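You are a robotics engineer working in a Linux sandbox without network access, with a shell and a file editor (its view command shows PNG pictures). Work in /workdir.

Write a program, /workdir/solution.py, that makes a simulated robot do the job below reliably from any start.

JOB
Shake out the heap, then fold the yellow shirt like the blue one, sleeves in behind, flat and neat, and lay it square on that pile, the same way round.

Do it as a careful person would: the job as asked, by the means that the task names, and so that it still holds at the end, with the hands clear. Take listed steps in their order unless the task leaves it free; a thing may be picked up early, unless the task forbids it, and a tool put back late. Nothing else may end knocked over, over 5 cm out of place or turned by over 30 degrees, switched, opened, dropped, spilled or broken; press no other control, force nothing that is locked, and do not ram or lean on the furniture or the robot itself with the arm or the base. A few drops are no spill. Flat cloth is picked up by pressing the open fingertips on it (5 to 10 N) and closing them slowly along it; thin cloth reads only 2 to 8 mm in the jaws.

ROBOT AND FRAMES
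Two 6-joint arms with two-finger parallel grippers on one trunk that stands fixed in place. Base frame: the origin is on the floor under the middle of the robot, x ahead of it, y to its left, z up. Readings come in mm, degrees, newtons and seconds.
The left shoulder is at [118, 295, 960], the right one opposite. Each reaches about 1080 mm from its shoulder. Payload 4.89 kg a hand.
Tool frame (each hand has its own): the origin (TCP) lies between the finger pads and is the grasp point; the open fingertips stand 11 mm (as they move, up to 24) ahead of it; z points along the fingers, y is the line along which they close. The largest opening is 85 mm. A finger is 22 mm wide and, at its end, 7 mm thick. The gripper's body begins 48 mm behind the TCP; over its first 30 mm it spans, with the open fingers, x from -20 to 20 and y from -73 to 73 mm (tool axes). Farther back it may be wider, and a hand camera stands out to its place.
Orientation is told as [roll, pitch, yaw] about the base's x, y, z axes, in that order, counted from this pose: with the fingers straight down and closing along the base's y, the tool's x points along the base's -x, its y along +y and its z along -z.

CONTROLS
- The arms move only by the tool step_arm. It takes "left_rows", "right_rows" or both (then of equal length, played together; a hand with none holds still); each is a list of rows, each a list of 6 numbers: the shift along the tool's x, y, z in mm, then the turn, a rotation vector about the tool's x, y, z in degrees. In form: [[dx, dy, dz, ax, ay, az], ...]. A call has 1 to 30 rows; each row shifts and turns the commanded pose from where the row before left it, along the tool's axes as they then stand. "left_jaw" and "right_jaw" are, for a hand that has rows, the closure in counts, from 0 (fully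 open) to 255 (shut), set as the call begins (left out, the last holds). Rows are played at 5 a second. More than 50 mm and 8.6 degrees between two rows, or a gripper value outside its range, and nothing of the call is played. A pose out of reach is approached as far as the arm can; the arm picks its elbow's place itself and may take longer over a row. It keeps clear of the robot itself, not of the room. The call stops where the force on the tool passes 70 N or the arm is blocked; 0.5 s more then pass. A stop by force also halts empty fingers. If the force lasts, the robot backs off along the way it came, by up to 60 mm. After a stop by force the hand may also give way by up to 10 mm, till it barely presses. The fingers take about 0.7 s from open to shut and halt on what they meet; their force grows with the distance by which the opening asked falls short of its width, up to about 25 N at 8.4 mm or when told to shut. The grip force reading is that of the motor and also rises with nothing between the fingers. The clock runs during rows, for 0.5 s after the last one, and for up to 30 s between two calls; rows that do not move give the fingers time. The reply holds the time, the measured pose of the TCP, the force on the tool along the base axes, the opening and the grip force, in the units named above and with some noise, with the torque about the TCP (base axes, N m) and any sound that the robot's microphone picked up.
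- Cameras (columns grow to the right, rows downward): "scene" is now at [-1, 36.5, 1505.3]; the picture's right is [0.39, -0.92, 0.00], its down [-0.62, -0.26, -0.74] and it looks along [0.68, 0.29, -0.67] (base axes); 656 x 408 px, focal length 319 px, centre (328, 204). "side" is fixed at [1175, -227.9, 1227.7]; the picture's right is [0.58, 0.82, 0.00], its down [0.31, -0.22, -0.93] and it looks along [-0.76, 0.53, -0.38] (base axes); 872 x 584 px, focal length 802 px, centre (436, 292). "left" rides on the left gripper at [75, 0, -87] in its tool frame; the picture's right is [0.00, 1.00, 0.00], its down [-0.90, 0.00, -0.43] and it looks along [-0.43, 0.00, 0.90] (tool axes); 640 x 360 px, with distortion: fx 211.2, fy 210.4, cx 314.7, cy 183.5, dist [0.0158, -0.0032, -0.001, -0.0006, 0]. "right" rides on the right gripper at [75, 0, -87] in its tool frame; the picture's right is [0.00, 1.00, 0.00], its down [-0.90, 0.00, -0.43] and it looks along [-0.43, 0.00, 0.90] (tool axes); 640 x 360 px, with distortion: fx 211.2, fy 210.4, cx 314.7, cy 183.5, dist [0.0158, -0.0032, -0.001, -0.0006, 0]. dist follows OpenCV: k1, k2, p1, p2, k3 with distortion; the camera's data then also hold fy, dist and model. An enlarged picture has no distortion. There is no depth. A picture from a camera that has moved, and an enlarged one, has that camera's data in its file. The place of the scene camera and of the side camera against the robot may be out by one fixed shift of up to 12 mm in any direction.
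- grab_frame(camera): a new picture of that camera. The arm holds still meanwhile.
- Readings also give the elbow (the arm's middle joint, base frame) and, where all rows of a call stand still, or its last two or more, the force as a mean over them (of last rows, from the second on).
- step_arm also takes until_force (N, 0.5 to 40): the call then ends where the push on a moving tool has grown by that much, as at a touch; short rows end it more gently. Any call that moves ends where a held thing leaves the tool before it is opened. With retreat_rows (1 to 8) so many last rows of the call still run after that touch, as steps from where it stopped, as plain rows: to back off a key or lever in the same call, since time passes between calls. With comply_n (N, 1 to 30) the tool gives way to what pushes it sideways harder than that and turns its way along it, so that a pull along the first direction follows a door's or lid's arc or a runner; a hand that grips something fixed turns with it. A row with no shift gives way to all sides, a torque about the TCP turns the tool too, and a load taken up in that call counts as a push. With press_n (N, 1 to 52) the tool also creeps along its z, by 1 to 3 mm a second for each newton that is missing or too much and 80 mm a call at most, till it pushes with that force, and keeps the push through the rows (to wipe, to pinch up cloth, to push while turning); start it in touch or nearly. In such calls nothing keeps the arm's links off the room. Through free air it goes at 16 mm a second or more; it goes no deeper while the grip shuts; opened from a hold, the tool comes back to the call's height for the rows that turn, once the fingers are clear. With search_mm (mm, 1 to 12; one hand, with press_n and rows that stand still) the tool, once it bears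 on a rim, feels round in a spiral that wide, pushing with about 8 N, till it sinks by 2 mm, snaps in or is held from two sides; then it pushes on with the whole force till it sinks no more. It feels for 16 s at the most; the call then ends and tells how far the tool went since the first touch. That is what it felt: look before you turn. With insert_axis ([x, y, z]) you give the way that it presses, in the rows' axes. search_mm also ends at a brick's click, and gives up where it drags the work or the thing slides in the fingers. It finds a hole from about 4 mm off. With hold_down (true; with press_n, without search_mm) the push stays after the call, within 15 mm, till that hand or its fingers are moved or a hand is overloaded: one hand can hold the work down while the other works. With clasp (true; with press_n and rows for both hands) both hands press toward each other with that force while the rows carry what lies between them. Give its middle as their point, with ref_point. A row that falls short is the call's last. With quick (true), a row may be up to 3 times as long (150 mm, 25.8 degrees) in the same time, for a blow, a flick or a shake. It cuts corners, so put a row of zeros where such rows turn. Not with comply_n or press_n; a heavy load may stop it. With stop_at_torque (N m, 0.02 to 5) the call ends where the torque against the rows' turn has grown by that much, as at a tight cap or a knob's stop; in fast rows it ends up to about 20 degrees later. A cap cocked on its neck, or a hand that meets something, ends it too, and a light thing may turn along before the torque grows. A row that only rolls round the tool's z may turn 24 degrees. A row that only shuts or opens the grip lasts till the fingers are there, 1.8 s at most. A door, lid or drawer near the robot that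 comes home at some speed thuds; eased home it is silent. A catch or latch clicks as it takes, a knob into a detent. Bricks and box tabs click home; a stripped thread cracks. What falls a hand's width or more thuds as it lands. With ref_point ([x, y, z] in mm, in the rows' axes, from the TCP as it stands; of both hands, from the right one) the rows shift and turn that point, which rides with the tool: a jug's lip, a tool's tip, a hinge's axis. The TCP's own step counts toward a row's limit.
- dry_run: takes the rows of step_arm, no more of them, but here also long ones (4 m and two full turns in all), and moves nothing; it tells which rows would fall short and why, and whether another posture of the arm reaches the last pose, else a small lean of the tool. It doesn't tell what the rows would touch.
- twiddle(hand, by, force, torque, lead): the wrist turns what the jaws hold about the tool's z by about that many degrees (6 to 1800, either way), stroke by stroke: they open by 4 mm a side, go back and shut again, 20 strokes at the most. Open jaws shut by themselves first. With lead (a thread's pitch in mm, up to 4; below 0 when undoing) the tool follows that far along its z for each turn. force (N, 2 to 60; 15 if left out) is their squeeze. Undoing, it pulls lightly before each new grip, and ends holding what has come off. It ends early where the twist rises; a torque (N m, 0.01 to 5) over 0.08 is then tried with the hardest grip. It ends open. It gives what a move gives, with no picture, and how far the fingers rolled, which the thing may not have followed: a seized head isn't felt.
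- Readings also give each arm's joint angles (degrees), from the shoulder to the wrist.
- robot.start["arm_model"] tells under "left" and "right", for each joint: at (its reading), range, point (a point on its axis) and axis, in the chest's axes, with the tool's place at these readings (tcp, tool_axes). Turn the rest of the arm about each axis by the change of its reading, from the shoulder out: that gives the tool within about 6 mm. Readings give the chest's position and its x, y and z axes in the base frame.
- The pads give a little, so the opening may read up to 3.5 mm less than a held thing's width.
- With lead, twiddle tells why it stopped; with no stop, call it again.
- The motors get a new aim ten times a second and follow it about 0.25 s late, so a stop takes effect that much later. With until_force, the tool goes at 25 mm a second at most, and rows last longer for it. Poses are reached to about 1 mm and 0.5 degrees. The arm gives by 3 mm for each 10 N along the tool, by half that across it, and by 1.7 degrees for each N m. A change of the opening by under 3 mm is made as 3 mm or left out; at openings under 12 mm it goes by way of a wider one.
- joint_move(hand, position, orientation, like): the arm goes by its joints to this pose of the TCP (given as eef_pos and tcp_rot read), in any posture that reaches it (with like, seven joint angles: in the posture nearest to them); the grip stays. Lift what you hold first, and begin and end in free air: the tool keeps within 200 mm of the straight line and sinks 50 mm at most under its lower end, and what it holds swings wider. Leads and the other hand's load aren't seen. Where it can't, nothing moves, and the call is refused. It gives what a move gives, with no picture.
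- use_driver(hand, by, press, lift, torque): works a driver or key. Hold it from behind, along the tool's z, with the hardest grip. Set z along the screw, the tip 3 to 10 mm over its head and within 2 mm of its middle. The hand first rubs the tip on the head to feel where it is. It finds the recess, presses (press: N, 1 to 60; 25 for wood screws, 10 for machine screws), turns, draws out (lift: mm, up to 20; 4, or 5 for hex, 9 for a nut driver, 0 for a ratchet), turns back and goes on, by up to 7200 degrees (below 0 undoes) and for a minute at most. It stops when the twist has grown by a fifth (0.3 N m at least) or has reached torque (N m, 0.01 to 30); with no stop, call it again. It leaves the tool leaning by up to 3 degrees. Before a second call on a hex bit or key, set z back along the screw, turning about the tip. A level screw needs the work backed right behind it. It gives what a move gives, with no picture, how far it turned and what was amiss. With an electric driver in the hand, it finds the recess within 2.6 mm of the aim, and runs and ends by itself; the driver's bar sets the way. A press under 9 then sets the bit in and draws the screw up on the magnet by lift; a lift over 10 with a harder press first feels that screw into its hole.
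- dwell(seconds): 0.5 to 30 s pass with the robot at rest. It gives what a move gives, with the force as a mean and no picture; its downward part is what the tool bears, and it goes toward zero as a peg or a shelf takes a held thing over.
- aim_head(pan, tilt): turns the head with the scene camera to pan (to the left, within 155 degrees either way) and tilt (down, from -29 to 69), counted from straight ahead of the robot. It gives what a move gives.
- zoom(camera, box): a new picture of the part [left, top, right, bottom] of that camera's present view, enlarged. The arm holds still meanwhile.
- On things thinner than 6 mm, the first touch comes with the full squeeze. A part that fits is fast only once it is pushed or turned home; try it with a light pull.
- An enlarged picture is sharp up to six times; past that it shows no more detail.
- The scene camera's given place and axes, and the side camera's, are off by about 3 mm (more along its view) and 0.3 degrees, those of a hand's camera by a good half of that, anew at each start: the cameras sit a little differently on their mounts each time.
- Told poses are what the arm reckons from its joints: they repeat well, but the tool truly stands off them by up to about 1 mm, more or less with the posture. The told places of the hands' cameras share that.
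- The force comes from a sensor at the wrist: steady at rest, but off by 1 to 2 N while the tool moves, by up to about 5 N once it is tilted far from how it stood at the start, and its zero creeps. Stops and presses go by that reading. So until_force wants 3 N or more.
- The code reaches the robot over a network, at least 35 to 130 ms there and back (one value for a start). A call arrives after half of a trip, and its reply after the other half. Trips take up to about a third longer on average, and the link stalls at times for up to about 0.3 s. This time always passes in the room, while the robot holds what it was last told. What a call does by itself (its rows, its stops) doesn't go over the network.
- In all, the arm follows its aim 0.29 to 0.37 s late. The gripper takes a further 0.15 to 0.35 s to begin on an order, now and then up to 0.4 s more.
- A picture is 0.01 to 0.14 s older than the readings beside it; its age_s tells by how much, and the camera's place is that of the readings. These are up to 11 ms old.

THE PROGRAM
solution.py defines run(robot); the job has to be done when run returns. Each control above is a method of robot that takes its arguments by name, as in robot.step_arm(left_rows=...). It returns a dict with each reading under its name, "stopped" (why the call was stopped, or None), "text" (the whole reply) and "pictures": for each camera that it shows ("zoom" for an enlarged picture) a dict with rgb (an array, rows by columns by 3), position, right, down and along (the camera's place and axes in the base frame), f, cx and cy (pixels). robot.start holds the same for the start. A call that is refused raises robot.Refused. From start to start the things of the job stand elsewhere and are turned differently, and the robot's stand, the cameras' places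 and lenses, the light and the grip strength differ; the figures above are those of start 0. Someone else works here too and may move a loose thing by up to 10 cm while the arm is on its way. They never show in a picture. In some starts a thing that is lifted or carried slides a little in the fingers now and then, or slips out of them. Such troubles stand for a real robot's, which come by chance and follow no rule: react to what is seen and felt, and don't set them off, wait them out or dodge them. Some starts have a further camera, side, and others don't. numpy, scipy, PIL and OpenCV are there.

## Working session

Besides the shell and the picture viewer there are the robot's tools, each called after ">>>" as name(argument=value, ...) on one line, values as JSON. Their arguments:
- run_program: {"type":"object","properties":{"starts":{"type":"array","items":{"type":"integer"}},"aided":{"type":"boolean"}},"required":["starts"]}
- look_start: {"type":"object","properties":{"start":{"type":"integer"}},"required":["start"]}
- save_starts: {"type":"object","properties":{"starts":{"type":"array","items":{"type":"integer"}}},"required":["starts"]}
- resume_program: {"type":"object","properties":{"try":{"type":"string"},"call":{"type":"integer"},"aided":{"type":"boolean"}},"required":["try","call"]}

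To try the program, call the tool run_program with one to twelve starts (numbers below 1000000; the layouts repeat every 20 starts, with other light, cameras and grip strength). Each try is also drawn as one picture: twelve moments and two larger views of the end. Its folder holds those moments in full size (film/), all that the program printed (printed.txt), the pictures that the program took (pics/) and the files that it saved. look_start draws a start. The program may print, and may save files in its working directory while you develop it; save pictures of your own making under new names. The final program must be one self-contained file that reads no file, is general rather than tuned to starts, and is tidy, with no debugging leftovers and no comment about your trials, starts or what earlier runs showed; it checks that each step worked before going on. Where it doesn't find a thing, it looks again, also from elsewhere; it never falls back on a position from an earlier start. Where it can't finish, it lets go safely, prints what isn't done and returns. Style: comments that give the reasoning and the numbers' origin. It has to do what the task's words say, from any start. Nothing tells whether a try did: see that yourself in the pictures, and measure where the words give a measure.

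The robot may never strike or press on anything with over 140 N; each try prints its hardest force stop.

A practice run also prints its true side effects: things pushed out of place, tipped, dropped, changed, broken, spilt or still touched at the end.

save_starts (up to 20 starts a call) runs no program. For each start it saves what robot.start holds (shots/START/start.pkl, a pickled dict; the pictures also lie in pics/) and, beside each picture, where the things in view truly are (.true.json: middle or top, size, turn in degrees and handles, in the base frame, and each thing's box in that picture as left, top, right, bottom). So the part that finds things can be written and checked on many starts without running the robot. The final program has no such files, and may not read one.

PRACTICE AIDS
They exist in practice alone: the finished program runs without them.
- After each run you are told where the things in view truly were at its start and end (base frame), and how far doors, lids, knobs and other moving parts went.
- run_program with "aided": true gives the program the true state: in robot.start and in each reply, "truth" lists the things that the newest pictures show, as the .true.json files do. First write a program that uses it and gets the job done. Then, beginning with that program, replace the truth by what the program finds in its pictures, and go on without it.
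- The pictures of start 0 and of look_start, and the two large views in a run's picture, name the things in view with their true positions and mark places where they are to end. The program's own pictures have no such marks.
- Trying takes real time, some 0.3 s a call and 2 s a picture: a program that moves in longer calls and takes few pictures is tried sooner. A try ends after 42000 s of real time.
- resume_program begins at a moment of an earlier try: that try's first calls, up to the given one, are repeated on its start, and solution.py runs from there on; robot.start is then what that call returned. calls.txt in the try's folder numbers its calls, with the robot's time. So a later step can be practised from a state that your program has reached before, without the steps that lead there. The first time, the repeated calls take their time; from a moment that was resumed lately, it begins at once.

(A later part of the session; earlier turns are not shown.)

```bash
cd /workdir; cat src/b_see.py; cat src/dev.py; cat src/vars.py; cat mk.sh
```

```text
# ---------------------------------------------------------------- seeing

class View:
    """A picture with its camera, cleared of the colour cast. Where that isn't known yet,
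    the picture has to show the table, whose dull green top serves as a grey card."""

    TABLE_TINT = vec(.94, 1, .84)

    def __init__(self, picture, cast=None):
        self.data, self.eye = picture, vec(*picture["position"])
        self.rgb = cv2.GaussianBlur(np.array(picture["rgb"], np.float32) / 255, (0, 0), 0.7)
        if cast is None:
            # The middle of the arms' common reach, at a table's usual height.
            top = self.colours(floor_plan(vec(750, 150, 750), 220, 8))
            top = top[(top.sum(2) > .5 * np.percentile(top.sum(2), 70)) & ~yellow(top)]
            cast = np.median(top / (top[:, 1:2] + 1e-3), axis=0) / self.TABLE_TINT
        self.cast = cast
        self.rgb /= cast

    def pixels(self, points):
        data, rays = self.data, points - self.eye
        depth = np.maximum(rays @ vec(*data["along"]), 1e-3)
        x, y = rays @ vec(*data["right"]) / depth, rays @ vec(*data["down"]) / depth
        if data.get("dist") is not None:
            k1, k2, p1, p2, k3 = data["dist"]
            x, y = np.clip(x, -2, 2), np.clip(y, -2, 2)  # the model holds in the picture only
            r2 = x * x + y * y
            gain = 1 + r2 * (k1 + r2 * (k2 + r2 * k3))
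            x, y = (x * gain + 2 * p1 * x * y + p2 * (r2 + 2 * x * x),
                    y * gain + 2 * p2 * x * y + p1 * (r2 + 2 * y * y))
        return np.stack([data["f"] * x + data["cx"],
                         data.get("fy", data["f"]) * y + data["cy"]], axis=-1)

    def colours(self, grid):
        """The picture as it falls on a grid of points: RGB, black outside it."""
        where = np.clip(self.pixels(grid), -9, 9999).astype(np.float32)
        return cv2.remap(self.rgb, where[..., 0], where[..., 1], cv2.INTER_LINEAR)


def coloured(rgb, hues, saturation, brightness=.07):
    hue, strength, value = cv2.split(cv2.cvtColor(rgb, cv2.COLOR_RGB2HSV))
    return (((hue - hues[0]) % 360 < hues[1] - hues[0]) & (strength > saturation)
            & (value > brightness))


def yellow(rgb):
    """The shirt's hue is 36 to 46 degrees and wood's under 33. Where the shirt is
    overexposed, its hue rises to 70 and it pales."""
    return coloured(rgb, (33, 62), .47) | coloured(rgb, (42, 73), .23, .88)


def blue(rgb):
    return coloured(rgb, (195, 250), .2)


def red(rgb):
    return coloured(rgb, (-15, 20), 0.5)


def disc(diameter):
    size = int(diameter) | 1
    return cv2.getStructuringElement(cv2.MORPH_ELLIPSE, (size, size))


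def opened(mask, diameter):
    return cv2.morphologyEx(mask.astype(np.uint8), cv2.MORPH_OPEN, disc(diameter)) > 0


def largest(mask):
    """The largest patch of a mask with its holes filled."""
    labels, count = ndimage.label(mask)
    if not count:
        return mask
    return ndimage.binary_fill_holes(labels == 1 + np.argmax(np.bincount(labels.ravel())[1:]))


def plane(origin, down, right, rows, columns):
    """A grid of points: origin + row * down + column * right."""
    return origin + rows[:, None, None] * down + columns[None, :, None] * right


def hanging_ends(view, top):
    """The lower ends of the cloth that hangs from `top`, as seen on the upright plane
    through it: for each the middle of its last 30 mm, and its width."""
    step, band = 3.0, 10
    grid = plane(top, -UP, level(heading_of(top - view.eye) - 90),
                 np.arange(0, 840, step), np.arange(-240, 240, step))
    labels, _ = ndimage.label(opened(yellow(view.colours(grid)), 3))
    mask = (labels > 0) & (np.bincount(labels.ravel())[labels] * step ** 2 > 1500)
    bottom = np.where(mask.any(0), len(mask) - 1 - np.argmax(mask[::-1], axis=0), -1)
    bottom[[0, -1]] = -1
    unused, ends = bottom.copy(), []
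    while unused.max() > 30 and len(ends) < 4:
        first = last = int(np.argmax(unused))
        row = bottom[first]
        while row - band <= bottom[first - 1] <= row:
            first -= 1
        while row - band <= bottom[last + 1] <= row:
            last += 1
        unused[max(first - 3, 0):last + 4] = -1
        if max(bottom[first - 1], bottom[last + 1]) < row and last - first >= 3:
            window = np.s_[row - band:row + 1, first:last + 1]
            ends.append((grid[window][mask[window]].mean(0), (last - first + 1) * step))
    return ends


def crossing(first_view, first_point, second_view, second_point):
    """Where the second view's ray passes closest to the first's, and how far apart they are."""
    one, two = first_point - first_view.eye, second_point - second_view.eye
    s, t = np.linalg.lstsq(np.c_[one, -two], second_view.eye - first_view.eye, rcond=None)[0]
    point = second_view.eye + t * two
    return point, norm(first_view.eye + s * one - point)


def lowest_end(head_view, hand_view, top):
    """The lowest hanging end that both cameras agree on, and its width for the hand."""
    found = []
    for (seen, _), (felt, width) in itertools.product(hanging_ends(head_view, top),
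                                                      hanging_ends(hand_view, top)):
        point, gap = crossing(head_view, seen, hand_view, felt)
        if gap < 35 and norm((point - top)[:2]) < 170:
            scale = norm(point - hand_view.eye) / norm(felt - hand_view.eye)
            found.append((point[2] + gap, point, width * scale))
    return min(found, key=lambda end: end[0])[1:] if found else (None, None)


def floor_plan(middle, reach, step, heading=0.0):
    """A level square grid round `middle`; rows run along `heading`, columns to its left."""
    steps = np.arange(-reach, reach + step / 2, step)
    return plane(middle, level(heading), level(heading + 90), steps, steps)


def workspace(z, step=5.0):
    """A grid over all that the arms can reach ahead of the robot."""
    return plane(vec(0, 0, z), level(0), level(90),
                 np.arange(250, 1100, step), np.arange(-450, 800, step))


def height_of_laundry(first_view, second_view):
    """The height at which the yellow and blue patches of two views fall on each other."""
    def overlap(z):
        one, two = (view.colours(workspace(z, 10)) for view in (first_view, second_view))
        return sum(np.sum(colour(one) & colour(two)) / (1 + np.sum(colour(two)))
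                   for colour in (yellow, blue))
    best = max(range(500, 950, 10), key=overlap)
    return best if overlap(best) > 0.5 else None


def bare_top(view, z, known):
    """The grid and mask of the bare table top: all that is tinted like the surroundings of
    the point `known`. Shade changes the log tint by under 0.05; the floor's is 0.35 off."""
    grid = workspace(z)
    rgb = view.colours(grid)
    tint = np.log(rgb[..., 1:] + .01) - np.log(rgb[..., :1] + .01)
    seen = (rgb.sum(2) > .2) & ~yellow(rgb) & ~blue(rgb)
    sample = seen & (np.linalg.norm(grid - at_height(known, z), axis=2) < 170)
    if not sample.any():
        return grid, sample
    alike = np.linalg.norm(tint - np.median(tint[sample], axis=0), axis=2) < .17
    return grid, largest(opened(alike & seen, 3)) & alike


class Pile:
    """The pile's top: its middle, the heading to its collar, its length and its width."""

    def __init__(self, middle, heading, length, width):
        self.middle, self.heading, self.length, self.width = middle, heading, length, width

    @classmethod
    def seen_in(cls, view, near):
        """The pile in a view from above, or None if no whole oblong of blue is there.
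        Its top is domed, with the outline 20 mm lower."""
        grid = floor_plan(near - 20 * UP, 260, 2)
        points = grid[largest(opened(blue(view.colours(grid)), 9))]
        if len(points) < 3000:
            return None
        (x, y), sides, angle = cv2.minAreaRect(points[:, :2].astype(np.float32))
        if len(points) * 4 < .88 * sides[0] * sides[1]:
            return None
        ways = [cls(vec(x, y, near[2]), nearest(angle + 90 * quarter, 0),
                    sides[quarter % 2], sides[1 - quarter % 2]) for quarter in range(4)]
        return max(ways, key=lambda pile: pile.seams(view))

    def seams(self, view):
        """How much fine line work shows where the collar would be."""
        grid = plane(self.middle, level(self.heading), level(self.heading + 90),
                     np.arange(.12 * self.length, .43 * self.length),
                     np.arange(-.3 * self.width, .3 * self.width))
        light = np.log(view.colours(grid).sum(2) + .03)
        return np.std(cv2.GaussianBlur(light, (0, 0), 2) - cv2.GaussianBlur(light, (0, 0), 6))

    def distance(self, points):
        """The level distance to it; the shirts below may stand out by 12 mm."""
        offsets = points - self.middle
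        return np.hypot(*(np.maximum(abs(offsets @ level(self.heading + angle)) - size / 2 - 12, 0)
                          for angle, size in ((0, self.length), (90, self.width))))


class Cloth:
    """The yellow shirt as it lies round `near`, seen from above."""

    STEP = 2.0

    # Half of a crew neck and its shoulder in mm: along the shirt, and out from its middle.
    NECKLINE = np.array([(0, -10), (0, 10), (4, 30), (11, 40), (19, 50), (12, 62), (6, 75),
                         (0, 88), (-6, 100)])

    def __init__(self, view, near):
        self.grid = floor_plan(near, 440, self.STEP)
        self.rgb = view.colours(self.grid)
        self.mask = largest(opened(yellow(self.rgb), 3))
        self.points = self.grid[self.mask]
        self.area = len(self.points) * self.STEP ** 2
        if self.area < 5000:
            raise Setback("the shirt was not in sight")

    def depth(self, mask):
        return self.STEP * cv2.distanceTransform(mask.astype(np.uint8), cv2.DIST_L2, 5)

    def trunk(self):
        """The points of what is over 100 mm wide, which leaves out the sleeves. The 24 mm
        more put back the corners."""
        return self.grid[self.mask & (self.depth(self.depth(self.mask) < 50) < 74)]

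    def end_corners(self, heading):
        """The left and right corners of the trunk's end that points toward `heading`."""
        points = self.trunk()
        if not len(points):
            raise Setback("the shirt's body was not in sight")
        along = points @ level(heading)
        points = points[along > along.max() - 90]
        return [points[np.argsort(points @ level(heading + angle))[-3:]].mean(0)
                for angle in (45, -45)]

    @staticmethod
    def limits(keys, values, stations):
        picks = [values[abs(keys - station) < 3] for station in stations]
        if not all(len(pick) for pick in picks):
            raise Setback("the shirt does not lie as it was put down")
        return np.array([(pick.min(), pick.max()) for pick in picks]).T

    def sides(self, frame, stations):
        """How far to the right the left edge and the right edge lie, at these places along."""
        return self.limits(*frame.local(self.points), stations)

    def ends(self, frame, stations):
        """How far along the cloth begins and ends, at these places to the right."""
        return self.limits(*frame.local(self.points)[::-1], stations)

    def take_in_print(self):
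        """Where the print runs over a fold it leaves a bay in the yellow, which this fills.
        Returns the print's points."""
        corners = cv2.convexHull(cv2.findNonZero(self.mask.astype(np.uint8)))
        hull = cv2.fillConvexPoly(np.zeros(self.mask.shape, np.uint8), corners, 1) > 0
        motif = largest(~opened(~opened(hull & ~yellow(self.rgb), 3), 5))
        self.mask |= motif
        self.points = self.grid[self.mask]
        return self.grid[motif]

    def creases(self):
        """The points in narrow shadows, a fifth darker than the cloth on either side."""
        shade = cv2.morphologyEx(np.log(self.rgb[..., 0] + .02), cv2.MORPH_BLACKHAT, disc(15))
        return self.grid[(shade > .2) & (self.depth(self.mask & yellow(self.rgb)) > 10)]

    def neck(self, hem, width):
        """The frame in which NECKLINE best fits the outline of the right shoulder, and the
        mean misfit from the collar's tip on. The body is about 1.33 hems long."""
        off_outline = np.minimum(self.depth(self.mask) + self.depth(~self.mask) - self.STEP, 14)
        shifts = np.array(list(itertools.product(np.arange(-26, 27, 2.), repeat=2)))
        motif = self.grid[largest(opened(self.mask & red(self.rgb), 3))]
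        if len(motif) > 100:  # the print is centred, so it shows which way the body runs
            hem = Frame(hem.origin, heading_of(motif.mean(0) - hem.origin))
        origins = hem.at(1.33 * width + shifts[:, :1], shifts[:, 1:])
        fits = []
        for turn in range(-16, 17, 4):
            line = Frame(vec(0, 0, 0), hem.heading + turn).at(*self.NECKLINE.T[..., None])
            cells = (origins[:, None] + line - self.grid[0, 0])[..., :2] / self.STEP
            misfit = ndimage.map_coordinates(off_outline, cells.T, order=1, cval=14)
            cost = misfit.mean(0) + np.sum((shifts / (25, 16)) ** 2, axis=1) + (turn / 14) ** 2
            best = np.argmin(cost)
            fits.append((cost[best], Frame(origins[best], hem.heading + turn),
                         misfit[4:, best].mean()))
        return min(fits, key=lambda fit: fit[0])[1:]


def fault_on_pile(view, pile):
    """What is amiss with the shirt on the pile by the task's measures; None if nothing is."""
    frame = Frame(pile.middle + 12 * UP, pile.heading)
    cloth = Cloth(view, frame.origin)
    motif, stations = cloth.take_in_print(), range(-54, 55, 9)
    edges = np.median([cloth.ends(frame, stations), cloth.sides(frame, stations)], axis=2)
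    utmost = np.array([(places.min(), places.max()) for places in frame.local(cloth.points)])
    off = edges - np.outer((pile.length, pile.width), (-.5, .5))
    uncovered = opened(blue(cloth.rgb) & ~cloth.mask, 15) & (pile.distance(cloth.grid) < 100)
    log("final", edges, utmost, pile.length, pile.width, uncovered.sum(), len(motif), frame.local(motif.mean(0)))
    if abs(off).max() > 25 or abs(np.diff(off)).max() > 25 or uncovered.any():
        return "the shirt does not match the pile's edges"
    # The collar's own tips stand 7 mm farther out than a stray part may.
    if (abs(utmost - edges) > ((15, 22), (15, 15))).any():
        return "a part of the shirt sticks out"
    # The print lies centred under the collar, so it tells where that is.
    if len(motif) < 200 or frame.local(motif.mean(0))[0] > -.1 * pile.length:
        return "the shirt does not lie the same way round as the pile"
    if abs(frame.local(motif.mean(0))[1] - edges[1].mean()) > 18:
        return "the shirt's front lies off the middle"
    # The collar throws shadows of its own. Below it, 160 mm2 are a crease 30 mm long.
    if np.sum(frame.local(cloth.creases())[0] < pile.length / 6) * Cloth.STEP ** 2 > 160:
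        return "the shirt is creased"
    return None


def squared(frame, stations, rights):
    """The frame moved sideways and turned onto the line through most of these places."""
    first, second = np.triu_indices(len(stations), 3)
    slope = np.median((rights[second] - rights[first]) / (stations[second] - stations[first]))
    return frame.moved(0, np.median(rights - slope * stations), -np.degrees(np.arctan(slope)))


def hanging_sheet(view, left, right):
    """The cloth that hangs between two points, seen on their upright plane in steps of
    3 mm: its outline's mask, and the mask of its yellow."""
    grid = plane((left + right) / 2, -UP, level(heading_of(right - left)),
                 np.arange(0, 600, 3.), np.arange(-210, 210, 3.))
    cloth = yellow(view.colours(grid))
    return largest(opened(cloth, 3)), cloth


def drop_of(sheet):
    """How far down a hanging sheet reaches."""
    return 3 * np.flatnonzero(sheet.any(1)).max(initial=0)


def hem_hangs_free(view, left_cuff, right_cuff):
    """Held by its cuffs, the shirt drapes over its armpits. A free body ends in a level
    hem about a third of the span wide, and nearly as far down."""
    mask, _ = hanging_sheet(view, left_cuff, right_cuff)
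    depth = 3 * (len(mask) - np.argmax(mask[::-1], axis=0) - np.median(np.argmax(mask, axis=0)))
    depth, span = depth * mask.any(0), norm(left_cuff - right_cuff)
    return depth.max() > .27 * span and .32 < 3 * np.sum(depth > depth.max() - 45) / span < .45




# ======== development wrapper
import time as _time, traceback as _tb
_LOG=[None]; VAR={}
def V(name,default): return VAR.get(name,default)
_IDS={}
def _r(x):
    if isinstance(x,np.ndarray): return np.round(x,1).tolist()
    if isinstance(x,(float,np.floating)): return round(float(x),2)
    if isinstance(x,(list,tuple)): return [_r(y) for y in x]
    if isinstance(x,dict): return {k:_r(y) for k,y in x.items()}
    return x
def log(*a):
    if _LOG[0] is None: _LOG[0]=open('log.txt','a')
    print(*[_r(x) for x in a],file=_LOG[0],flush=True)
class _Late(BaseException): pass
class _Spy:
    def __init__(s,r): s._r=r; s.start=r.start; s.Refused=r.Refused; s.n=0; s.t0=_time.time(); s.shirt=None; s.pile=None
    def __getattr__(s,name):
        f=getattr(s._r,name)
        def call(**k):
            if LIMIT<_time.time()-T0 and _time.time()-s.t0>LIMIT-600: raise _Late()
            r=f(**k); s.n+=1
            o={a:b for a,b in k.items() if not a.endswith('rows') and a!='box'}
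            hs=[h for h in HANDS if h+'_rows' in k and h+'_eef_pos' in r]
            who='>'.join(x.name for x in _tb.extract_stack() if x.filename.endswith('solution.py') and x.name not in('run','call','play','move','travel','picture','close_up'))
            log(f"#{s.n} {who} {name[:4]} {len(k[hs[0]+'_rows']) if hs else ''} {o} t={r.get('clock')} real={_time.time()-s.t0:.0f}",*[f"| {h[0]} {[round(x) for x in r[h+'_eef_pos']]} {[round(x) for x in r[h+'_tcp_rot']]} F{r[h+'_ft_force']} w{r[h+'_gripper_width']}" for h in hs], ('STOP '+r['stopped'][:110]) if r.get('stopped') else '')
            extra=[l for l in r.get('text','').split('\n') if (l.split(':')[0] not in r or 'short' in l or 'sound' in l or 'heard' in l) and l!=r.get('stopped') and 'allow a turn' not in l]
            if extra and hs: log('    TEXT',' / '.join(extra)[:300])
            for t in r.get('truth') or []:
                if t['name']=='yellow shirt' and r.get('pictures'): s.shirt=t; log('    truth',{a:t[a] for a in t if a not in('name','box')})
                if t['name']=='folded blue shirt' and r.get('pictures'): s.pile=t
            return r
        return call
_run=run
def run(robot):
    VAR.clear()
    for k,p in _IDS.items():
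        if np.linalg.norm(np.array(p)-robot.start['left_eef_pos'][:2])<1: VAR.update(globals().get('VARS',{}).get(k,{}))
    log('VAR',VAR)
    try: _run(_Spy(robot))
    except _Late: print('cut by wall limit')
    except Exception: log(_tb.format_exc()); print(_tb.format_exc()[-120:])


VARS={239:dict(redo=1),214:dict(redo=1)}
_ins=Job.inspect
def inspect(self):
    _ins(self)
    if VAR.pop('redo',0): raise Setback('planned')
Job.inspect=inspect
#!/bin/bash
# usage: mk.sh LIMIT_SECONDS files...
L=$1; shift
( cat "$@" /workdir/src/dev.py; echo "T0=$(date +%s); LIMIT=$L"; python3 -c "
import pickle,glob
print('_IDS=',{int(d.split('/')[-2]):list(pickle.load(open(d,'rb'))['left_eef_pos'][:2]) for d in glob.glob('/workdir/shots/*/start.pkl')})" ) > /workdir/solution.py
```

```bash
cd /workdir; ls runs/021_start214; sed -n '/^#44 /,/^#80 /p' runs/021_start214/log.txt | cut -c1-330
```

```text
calls.txt
film.png
log.txt
printed.txt
solution.py
#44 attempt>shake_out>carry step 9 {'quick': True} t=69.8 real=1693 | l [678, 562, 1247] [0, -45, -35] F[-0.4, -2.1, -0.2] w2.3 | r [679, -165, 1247] [0, -45, 50] F[0.0, 1.6, 1.4] w1.9 
#45 attempt>shake_out>snap step 12 {'quick': True} t=73.0 real=1842 | l [678, 561, 1246] [0, -45, -35] F[-0.9, -1.8, 0.0] w2.3 | r [679, -164, 1247] [0, -45, 50] F[-0.1, 1.7, 2.1] w1.9 
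#46 attempt>shake_out zoom  {'camera': 'scene'} t=None real=1845 
#47 attempt>shake_out>snap step 22 {'quick': True} t=78.2 real=2160 | l [677, 561, 1247] [0, -45, -35] F[-0.3, -2.0, -0.5] w2.3 | r [679, -164, 1246] [0, -45, 50] F[0.7, 2.3, 1.1] w1.9 
#48 attempt>shake_out zoom  {'camera': 'scene'} t=None real=2165 
#49 attempt>follow_pile>glance_at_pile zoom  {'camera': 'scene'} t=None real=2170 
glance [[-0.0, 0.0, 0.0], 0.0, -0.03]
#50 attempt>lay_by_cuffs>carry step 15 {'quick': True} t=82.2 real=2466 | l [900, 620, 834] [0, 0, -35] F[-0.1, 0.3, 0.1] w2.3 | r [895, 99, 832] [0, -24, 50] F[-0.4, -0.1, 1.2] w1.9 
#51 attempt>lay_by_cuffs>flick_off>grip step 3 {'left_jaw': 0, 'right_jaw': 0} t=84.9 real=2618 | l [901, 620, 834] [0, 0, -35] F[-0.2, 0.2, -0.2] w85.1 | r [894, 99, 832] [0, -24, 50] F[-0.2, 0.1, 1.6] w85.1 
#52 attempt>lay_by_cuffs>flick_off step 5 {'quick': True} t=87.6 real=2724 | l [901, 620, 943] [0, 0, -35] F[0.4, 0.1, 0.0] w85.1 | r [894, 99, 942] [0, -24, 50] F[0.6, -0.4, 0.8] w85.1 
#53 attempt>fold_and_stack>lay_face_up>hang_by_hem>look_at>look_down>go step 5 {'quick': True, 'left_jaw': 0} t=90.5 real=2828 | l [741, 364, 1064] [0, 10, 0] F[0.6, -0.3, 0.1] w85.1 | r [491, -229, 1105] [0, 0, 30] F[-0.2, -0.6, -0.8] w85.1 
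#54 attempt>fold_and_stack>lay_face_up>hang_by_hem>look_at>look_down grab  {'camera': 'left'} t=None real=2832 
Traceback (most recent call last):
  File "solution.py", line 1591, in run
    job.attempt(number)
    ~~~~~~~~~~~^^^^^^^^
  File "solution.py", line 1583, in attempt
    self.fold_and_stack()
    ~~~~~~~~~~~~~~~~~~~^^
  File "solution.py", line 1562, in fold_and_stack
    self.lay_face_up(slant)
    ~~~~~~~~~~~~~~~~^^^^^^^
  File "solution.py", line 1201, in lay_face_up
    span, face_down = self.hang_by_hem()
                      ~~~~~~~~~~~~~~~~^^
  File "solution.py", line 1164, in hang_by_hem
    self.width = self.find_hem(self.look_at(self.hem.at(60, 0, 2), 430))
                               ~~~~~~~~~~~~^^^^^^^^^^^^^^^^^^^^^^^^^^^^
  File "solution.py", line 1134, in look_at
    cloth = Cloth(self.look_down("left", point, 0, height), point)
  File "solution.py", line 574, in __init__
    raise Setback("the shirt was not in sight")
<run_path>.Setback: the shirt was not in sight

#55 put_down>go step 4 {'quick': True} t=93.1 real=2917 | l [492, 720, 1104] [0, 0, 0] F[0.2, -0.5, -0.3] w85.1 | r [490, -230, 1105] [0, 0, 30] F[-0.3, -0.2, -0.8] w85.1 
#56 attempt>follow_pile>glance_at_pile zoom  {'camera': 'scene'} t=None real=2919 
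glance None
#57 attempt>take_cuffs>lift_heap>spot_on_heap>overview>go step 1 {'quick': True} t=95.0 real=2983 | l [492, 720, 1104] [0, 0, 0] F[0.2, -0.5, -0.2] w85.1 | r [490, -230, 1105] [0, 0, 30] F[-0.3, -0.3, -1.0] w85.1 
#58 attempt>take_cuffs>lift_heap>spot_on_heap>overview grab  {'camera': 'scene'} t=None real=2986 
#59 attempt>take_cuffs>lift_heap>spot_on_heap>look_down>go step 3 {'quick': True, 'right_jaw': 0} t=96.6 real=3048 | l [492, 721, 1104] [0, 0, 0] F[0.4, 0.2, -0.4] w85.1 | r [778, -157, 1037] [0, 10, 20] F[-1.3, 0.5, -0.5] w85.1 
#60 attempt>take_cuffs>lift_heap>spot_on_heap>look_down grab  {'camera': 'right'} t=None real=3051 
#61 attempt>take_cuffs>lift_heap>pinch>go step 4 {'quick': True, 'right_jaw': 129} t=98.9 real=3143 | l [492, 720, 1104] [0, 0, 0] F[0.2, -0.4, -0.6] w85.1 | r [1007, -72, 787] [0, -30, 20] F[0.0, -0.2, 1.4] w42.2 
#62 attempt>take_cuffs>lift_heap>pinch step 2 {} t=100.1 real=3195 | r [1007, -72, 763] [0, -30, 20] F[1.0, -0.8, 1.7] w42.2 
#63 attempt>take_cuffs>lift_heap>pinch step 2 {'press_n': 7, 'right_jaw': 255} t=106.0 real=3512 | r [1012, -69, 756] [0, -30, 20] F[-2.2, 0.5, 7.4] w2.7 
#64 attempt>take_cuffs>lift_heap step 14 {'quick': True, 'left_jaw': 0} t=110.2 real=3724 | l [556, 139, 1251] [0, -72, -22] F[-1.6, 1.5, -0.5] w85.1 | r [701, 80, 1588] [-1, -85, 41] F[0.4, -0.5, 1.5] w1.5 
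#65 attempt>take_cuffs>take_lowest zoom  {'camera': 'scene'} t=None real=3727 
#66 attempt>take_cuffs>take_lowest grab  {'camera': 'left'} t=None real=3731 
#67 attempt>take_cuffs>take_lowest step 4 {'quick': True} t=111.8 real=3803 | l [556, 139, 931] [0, -72, -22] F[-1.7, 0.9, 0.1] w85.1 
#68 attempt>take_cuffs>take_lowest zoom  {'camera': 'scene'} t=None real=3807 
#69 attempt>take_cuffs>take_lowest grab  {'camera': 'left'} t=None real=3811 
#70 attempt>take_cuffs>take_lowest step 5 {} t=113.7 real=3895 | l [728, 14, 906] [0, -72, -22] F[-1.9, 1.5, -0.3] w85.1 
#71 attempt>take_cuffs>take_lowest>grip step 6 {'left_jaw': 255} t=116.6 real=4067 | l [728, 14, 906] [0, -72, -22] F[-1.8, 1.1, -0.5] w2.3 
#72 attempt>shake_out>carry step 9 {'quick': True} t=119.2 real=4350 | l [677, 557, 1250] [1, -45, -36] F[-0.7, -5.6, -1.5] w2.3 | r [678, -160, 1245] [0, -45, 50] F[0.6, 6.7, 2.2] w1.5 
#73 attempt>shake_out>snap step 12 {'quick': True} t=122.3 real=4638 | l [677, 556, 1244] [0, -45, -35] F[-1.5, -5.8, -0.7] w2.3 | r [680, -161, 1248] [0, -45, 50] F[-0.1, 6.2, 2.6] w1.5 
#74 attempt>shake_out zoom  {'camera': 'scene'} t=None real=4647 
#75 attempt>follow_pile>glance_at_pile zoom  {'camera': 'scene'} t=None real=4652 
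glance [[-1.0, -0.1, 0.0], -0.36, -0.75]
#76 attempt>lay_by_cuffs>carry step 15 {'quick': True} t=127.1 real=5055 | l [898, 620, 835] [0, 0, -34] F[0.2, 0.0, -0.1] w2.3 | r [893, 102, 833] [0, -24, 50] F[-0.2, -0.4, 1.3] w1.5 
#77 attempt>lay_by_cuffs>flick_off>grip step 3 {'left_jaw': 0, 'right_jaw': 0} t=130.4 real=5238 | l [898, 618, 834] [0, 0, -35] F[0.3, -0.1, 0.3] w84.7 | r [893, 102, 833] [0, -24, 50] F[-0.3, -0.4, 1.2] w85.1 
#78 attempt>lay_by_cuffs>flick_off step 5 {'quick': True} t=132.4 real=5339 | l [898, 619, 944] [0, 0, -35] F[0.2, -0.2, -0.4] w84.7 | r [893, 102, 942] [0, -24, 50] F[0.6, 0.3, 0.8] w85.1 
#79 attempt>fold_and_stack>lay_face_up>hang_by_hem>look_at>look_down>go step 5 {'quick': True, 'left_jaw': 0} t=134.5 real=5442 | l [737, 363, 1062] [0, 9, 0] F[0.5, -0.3, -0.5] w84.7 | r [491, -233, 1106] [0, 0, 30] F[-0.6, 0.4, -0.3] w85.1 
#80 attempt>fold_and_stack>lay_face_up>hang_by_hem>look_at>look_down grab  {'camera': 'left'} t=None real=5447 
```

```bash
cd /workdir; cat runs/021_start214/printed.txt | cut -c1-400; grep -n "^#" runs/021_start214/log.txt | sed -n '80,220p' | cut -c1-230 | sed 's/attempt>//; s/{.quick.: True}//; s/real=[0-9]*//' | grep -v "zoom\|grab" | head -90
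```

```text
Setback: the shirt was not in sight.
solution.py:577: RuntimeWarning: overflow encountered in multiply
  return self.STEP * cv2.distanceTransform(mask.astype(np.uint8), cv2.DIST_L2, 5)
Setback: the shirt's body was not in sight.
Setback: the cloth could not be pinched.
Setback: the cloth could not be pinched.
Setback: the cloth could not be pinched.
Setback: the cloth could not be pinched.
Setback: the shirt's body was not in sight.
Not done: the yellow shirt does not lie neatly folded on the pile.
135:#83 put_down>go step 4  t=137.2  | l [492, 720, 1104] [0, 0, 0] F[0.0, -0.2, -0.4] w84.7 | r [490, -230, 1104] [0, 0, 30] F[0.1, -0.6, -0.7] w85.1 
138:#85 take_cuffs>lift_heap>spot_on_heap>overview>go step 1  t=139.1  | l [491, 720, 1104] [0, 0, 0] F[0.1, -0.2, -0.6] w84.7 | r [490, -230, 1105] [0, 0, 30] F[-0.1, -0.5, -0.5] w85.1 
140:#87 take_cuffs>lift_heap>spot_on_heap>look_down>go step 3 {'quick': True, 'right_jaw': 0} t=140.6  | l [490, 720, 1105] [0, 0, 0] F[-0.4, -0.4, -0.4] w84.7 | r [774, -141, 1036] [0, 10, 20] F[-1.0, 0.2, -0.8] 
142:#89 take_cuffs>lift_heap>pinch>go step 3 {'quick': True, 'right_jaw': 129} t=142.7  | l [491, 720, 1105] [0, 0, 0] F[0.0, -0.4, -0.3] w84.7 | r [924, -73, 782] [0, -12, 22] F[-0.1, -0.9, 0.4] w41.4 
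143:#90 take_cuffs>lift_heap>pinch step 2 {} t=143.8  | r [926, -71, 761] [0, -12, 22] F[-0.2, -0.1, 0.8] w41.4 
144:#91 take_cuffs>lift_heap>pinch step 2 {'press_n': 7, 'right_jaw': 255} t=146.5  | r [927, -71, 755] [0, -12, 22] F[-2.7, -1.4, 6.3] w0.0 
145:#92 take_cuffs>lift_heap>pinch step 3 {} t=147.9  | r [925, -71, 781] [0, -12, 22] F[0.0, -0.6, 0.5] w0.0 
146:#93 take_cuffs>lift_heap>pinch>grip step 2 {'right_jaw': 87} t=149.8  | r [925, -71, 781] [0, -12, 22] F[0.2, -0.7, 0.4] w56.6 
147:#94 take_cuffs>lift_heap>pinch step 2 {} t=150.9  | r [925, -71, 758] [0, -12, 22] F[0.3, -0.8, 1.4] w56.2 
148:#95 take_cuffs>lift_heap>pinch step 2 {'press_n': 10, 'right_jaw': 255} t=153.5  | r [926, -70, 755] [0, -12, 22] F[-2.4, -1.5, 9.3] w0.0 
149:#96 take_cuffs>lift_heap>pinch step 3 {} t=154.9  | r [925, -72, 777] [0, -12, 22] F[-0.3, -0.3, 0.1] w0.0 
150:#97 take_cuffs>lift_heap>pinch>grip step 2 {'right_jaw': 45} t=156.9  | r [925, -72, 777] [0, -12, 22] F[-0.7, -0.6, 0.1] w70.3 
166:#98 put_down>go step 5  t=158.9  | l [491, 720, 1104] [0, 0, 0] F[0.0, -0.1, -0.2] w84.7 | r [490, -234, 1100] [0, 0, 30] F[0.1, 0.0, -1.2] w70.3 
169:#100 take_cuffs>lift_heap>spot_on_heap>overview>go step 1  t=159.9  | l [491, 720, 1104] [0, 0, 0] F[-0.2, -0.2, -0.1] w84.7 | r [490, -230, 1104] [0, 0, 30] F[-0.2, -0.5, -0.9] w70.3 
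171:#102 take_cuffs>lift_heap>spot_on_heap>look_down>go step 3 {'quick': True, 'right_jaw': 0} t=162.4  | l [491, 720, 1104] [0, 0, 0] F[-0.2, -0.2, -0.1] w84.7 | r [778, -143, 1036] [0, 10, 20] F[-1.1, -0.3, -0.4
173:#104 take_cuffs>lift_heap>pinch>go step 4 {'quick': True, 'right_jaw': 129} t=164.2  | l [492, 720, 1104] [0, 0, 0] F[-0.1, -0.2, 0.4] w84.7 | r [999, -94, 784] [0, -24, 19] F[0.0, -1.1, 0.8] w41.0 
174:#105 take_cuffs>lift_heap>pinch step 2 {} t=165.4  | r [1001, -96, 762] [0, -24, 19] F[0.2, -0.7, 1.7] w41.0 
175:#106 take_cuffs>lift_heap>pinch step 2 {'press_n': 7, 'right_jaw': 255} t=168.9  | r [1005, -94, 756] [0, -24, 19] F[-3.0, -1.0, 6.9] w0.0 
176:#107 take_cuffs>lift_heap>pinch step 3 {} t=170.2  | r [1000, -96, 782] [0, -24, 19] F[-0.3, -0.7, 0.3] w0.0 
177:#108 take_cuffs>lift_heap>pinch>grip step 2 {'right_jaw': 87} t=172.0  | r [1000, -96, 782] [0, -24, 19] F[-0.4, -0.6, 0.0] w55.9 
178:#109 take_cuffs>lift_heap>pinch step 2 {} t=173.1  | r [1000, -96, 759] [0, -24, 19] F[0.4, -0.6, 1.3] w55.9 
179:#110 take_cuffs>lift_heap>pinch step 2 {'press_n': 10, 'right_jaw': 255} t=175.6  | r [1003, -96, 756] [0, -24, 19] F[-2.7, -0.9, 7.8] w0.0 
180:#111 take_cuffs>lift_heap>pinch step 3 {} t=177.0  | r [999, -96, 779] [0, -24, 19] F[0.5, -1.2, 0.6] w0.0 
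181:#112 take_cuffs>lift_heap>pinch>grip step 2 {'right_jaw': 45} t=179.1  | r [1000, -96, 779] [0, -24, 19] F[0.3, -1.5, 0.9] w69.9 
197:#113 put_down>go step 6  t=182.0  | l [491, 720, 1104] [0, 0, 0] F[0.0, -0.1, 0.0] w84.7 | r [490, -233, 1102] [0, 0, 30] F[-0.4, 0.2, -0.4] w69.9 
200:#115 take_cuffs>lift_heap>spot_on_heap>overview>go step 1  t=183.0  | l [491, 720, 1104] [0, 0, 0] F[-0.2, -0.2, 0.0] w84.7 | r [490, -230, 1105] [0, 0, 30] F[-0.4, -0.2, -1.1] w69.9 
202:#117 take_cuffs>lift_heap>spot_on_heap>look_down>go step 3 {'quick': True, 'right_jaw': 0} t=184.6  | l [490, 720, 1104] [0, 0, 0] F[0.0, -0.2, -0.2] w84.7 | r [786, -146, 1036] [0, 10, 20] F[-0.9, 0.0, -0.6] 
204:#119 take_cuffs>lift_heap>pinch>go step 4 {'quick': True, 'right_jaw': 129} t=186.9  | l [491, 721, 1104] [0, 0, 0] F[0.0, -0.9, -0.1] w84.7 | r [1012, -26, 785] [0, -42, 22] F[0.5, -1.2, 2.1] w42.2 
205:#120 take_cuffs>lift_heap>pinch step 2 {} t=188.1  | r [1012, -26, 761] [0, -42, 22] F[-0.1, -1.0, 2.7] w42.2 
206:#121 take_cuffs>lift_heap>pinch step 2 {'press_n': 7, 'right_jaw': 255} t=192.4  | r [1019, -23, 754] [0, -42, 22] F[-2.1, -2.0, 6.1] w0.0 
207:#122 take_cuffs>lift_heap>pinch step 3 {} t=193.7  | r [1012, -28, 782] [0, -42, 22] F[0.9, -0.5, 1.4] w0.0 
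208:#123 take_cuffs>lift_heap>pinch>grip step 2 {'right_jaw': 87} t=195.5  | r [1012, -28, 783] [0, -42, 22] F[0.8, -1.0, 1.6] w55.9 
209:#124 take_cuffs>lift_heap>pinch step 2 {} t=196.6  | r [1012, -28, 760] [0, -42, 22] F[1.0, -0.7, 2.3] w55.9 
210:#125 take_cuffs>lift_heap>pinch step 2 {'press_n': 10, 'right_jaw': 255} t=202.5  | r [1020, -25, 755] [0, -43, 22] F[-2.0, -1.1, 10.2] w0.0 
211:#126 take_cuffs>lift_heap>pinch step 3 {} t=203.9  | r [1012, -28, 778] [0, -42, 22] F[0.9, -1.1, 2.0] w0.0 
212:#127 take_cuffs>lift_heap>pinch>grip step 2 {'right_jaw': 45} t=205.8  | r [1012, -28, 778] [0, -41, 22] F[0.9, -1.3, 1.9] w70.7 
228:#128 put_down>go step 6  t=207.9  | l [491, 720, 1104] [0, 0, 0] F[0.0, 0.0, 0.0] w84.7 | r [490, -231, 1104] [0, 0, 30] F[0.5, -0.4, -0.3] w70.7 
231:#130 take_cuffs>lift_heap>spot_on_heap>overview>go step 1  t=208.9  | l [491, 721, 1104] [0, 0, 0] F[0.0, 0.0, -0.3] w84.7 | r [490, -231, 1103] [0, 0, 30] F[0.6, 0.0, 0.3] w70.7 
233:#132 take_cuffs>lift_heap>spot_on_heap>look_down>go step 3 {'quick': True, 'right_jaw': 0} t=211.3  | l [491, 720, 1104] [0, 0, 0] F[0.0, -0.3, -0.2] w84.7 | r [794, -153, 1036] [0, 10, 20] F[-0.7, 0.6, 0.1] w
235:#134 take_cuffs>lift_heap>pinch>go step 3 {'quick': True, 'right_jaw': 129} t=213.4  | l [491, 720, 1104] [0, 0, 0] F[0.4, -0.3, -0.5] w84.7 | r [942, -27, 785] [0, -18, 24] F[0.3, -0.5, 1.4] w42.6 
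236:#135 take_cuffs>lift_heap>pinch step 2 {} t=214.6  | r [942, -27, 762] [0, -18, 24] F[-0.4, -0.9, 1.2] w42.6 
237:#136 take_cuffs>lift_heap>pinch step 2 {'press_n': 7, 'right_jaw': 255} t=217.7  | r [944, -26, 756] [0, -18, 24] F[-1.1, -1.9, 6.5] w0.0 
238:#137 take_cuffs>lift_heap>pinch step 3 {} t=219.0  | r [942, -27, 783] [0, -18, 24] F[-0.1, -1.0, 0.3] w0.0 
239:#138 take_cuffs>lift_heap>pinch>grip step 2 {'right_jaw': 87} t=220.8  | r [942, -27, 783] [0, -18, 24] F[0.0, -1.0, 0.3] w56.2 
240:#139 take_cuffs>lift_heap>pinch step 2 {} t=221.9  | r [942, -27, 758] [0, -18, 24] F[1.0, -0.6, 1.5] w56.2 
241:#140 take_cuffs>lift_heap>pinch step 2 {'press_n': 10, 'right_jaw': 255} t=224.4  | r [944, -26, 756] [0, -18, 24] F[-1.7, -1.2, 8.4] w0.0 
242:#141 take_cuffs>lift_heap>pinch step 3 {} t=225.8  | r [941, -27, 779] [0, -18, 24] F[0.2, -0.6, 0.3] w0.0 
243:#142 take_cuffs>lift_heap>pinch>grip step 2 {'right_jaw': 45} t=227.7  | r [941, -27, 779] [0, -18, 24] F[0.0, -0.7, 0.1] w70.7 
259:#143 put_down>go step 6  t=230.6  | l [491, 720, 1104] [0, 0, 0] F[0.0, -0.4, -0.4] w84.7 | r [489, -230, 1103] [0, 0, 30] F[-0.2, 0.4, -0.5] w70.7 
262:#145 take_cuffs>lift_heap>spot_on_heap>overview>go step 1  t=231.6  | l [491, 720, 1104] [0, 0, 0] F[-0.1, -0.3, -0.4] w84.7 | r [489, -230, 1103] [0, 0, 30] F[0.0, 0.3, -0.5] w70.7 
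264:#147 take_cuffs>lift_heap>spot_on_heap>look_down>go step 3 {'quick': True, 'right_jaw': 0} t=234.0  | l [491, 720, 1104] [0, 0, 0] F[0.2, -0.2, -0.3] w84.7 | r [795, -154, 1036] [0, 10, 20] F[-0.3, 0.0, -1.1]
266:#149 take_cuffs>lift_heap>pinch>go step 3 {'quick': True, 'right_jaw': 129} t=236.1  | l [491, 720, 1104] [0, 0, 0] F[0.0, 0.0, -0.5] w84.7 | r [954, -102, 784] [0, -12, 20] F[-0.6, -0.5, 0.6] w42.6 
267:#150 take_cuffs>lift_heap>pinch step 2 {} t=237.3  | r [955, -102, 760] [0, -12, 20] F[-0.2, -0.4, 0.8] w42.6 
268:#151 take_cuffs>lift_heap>pinch step 2 {'press_n': 7, 'right_jaw': 255} t=240.2  | r [956, -101, 755] [0, -12, 20] F[-3.3, -1.0, 6.8] w2.7 
269:#152 take_cuffs>lift_heap step 14 {'quick': True, 'left_jaw': 0} t=243.7  | l [557, 138, 1251] [0, -72, -22] F[-1.1, 1.5, -0.4] w84.7 | r [701, 80, 1590] [2, -85, 37] F[0.3, -0.7, 2.0] w2.7 
272:#155 take_cuffs>take_lowest step 3  t=245.2  | l [556, 139, 1037] [0, -72, -22] F[-1.4, 1.2, 0.2] w84.7 
275:#158 take_cuffs>take_lowest step 6 {} t=247.3  | l [772, 60, 904] [0, -72, -22] F[-1.7, 1.4, -0.5] w84.7 
276:#159 take_cuffs>take_lowest>grip step 6 {'left_jaw': 255} t=250.6  | l [773, 61, 905] [0, -72, -22] F[-2.0, 1.4, -0.5] w1.9 
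277:#160 shake_out>carry step 9  t=253.2  | l [676, 557, 1249] [0, -45, -35] F[-1.1, -5.6, -1.1] w1.9 | r [678, -160, 1245] [0, -45, 49] F[0.2, 5.3, 3.0] w2.7 
278:#161 shake_out>snap step 12  t=256.3  | l [678, 555, 1246] [0, -45, -35] F[-1.0, -5.0, -0.6] w1.9 | r [678, -159, 1246] [0, -45, 49] F[0.3, 5.5, 2.7] w2.7 
282:#164 lay_by_cuffs>carry step 15  t=260.3  | l [899, 610, 835] [0, 0, -35] F[-0.3, 0.3, -0.5] w1.9 | r [894, 95, 832] [0, -24, 50] F[0.5, -0.2, 1.4] w2.7 
283:#165 lay_by_cuffs>flick_off>grip step 3 {'left_jaw': 0, 'right_jaw': 0} t=262.6  | l [899, 611, 834] [0, 0, -35] F[0.3, 0.0, -0.6] w85.1 | r [894, 95, 832] [0, -24, 50] F[0.5, -0.3, 2.2] w85.1 
284:#166 lay_by_cuffs>flick_off step 5  t=265.3  | l [898, 612, 943] [0, 0, -35] F[-0.1, 0.2, -0.3] w85.1 | r [894, 95, 941] [0, -24, 50] F[0.1, -1.0, 0.7] w85.1 
285:#167 fold_and_stack>lay_face_up>hang_by_hem>look_at>look_down>go step 5 {'quick': True, 'left_jaw': 0} t=268.2  | l [738, 357, 1064] [0, 9, 0] F[0.6, 0.1, 0.0] w85.1 | r [490, -229, 1104] [0, 0, 30] F[-0.5, -
313:#171 put_down>go step 4  t=270.1  | l [489, 722, 1104] [0, 0, 0] F[0.3, 0.1, -0.3] w85.1 | r [490, -229, 1104] [0, 0, 30] F[0.0, -0.5, 0.1] w85.1 
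```

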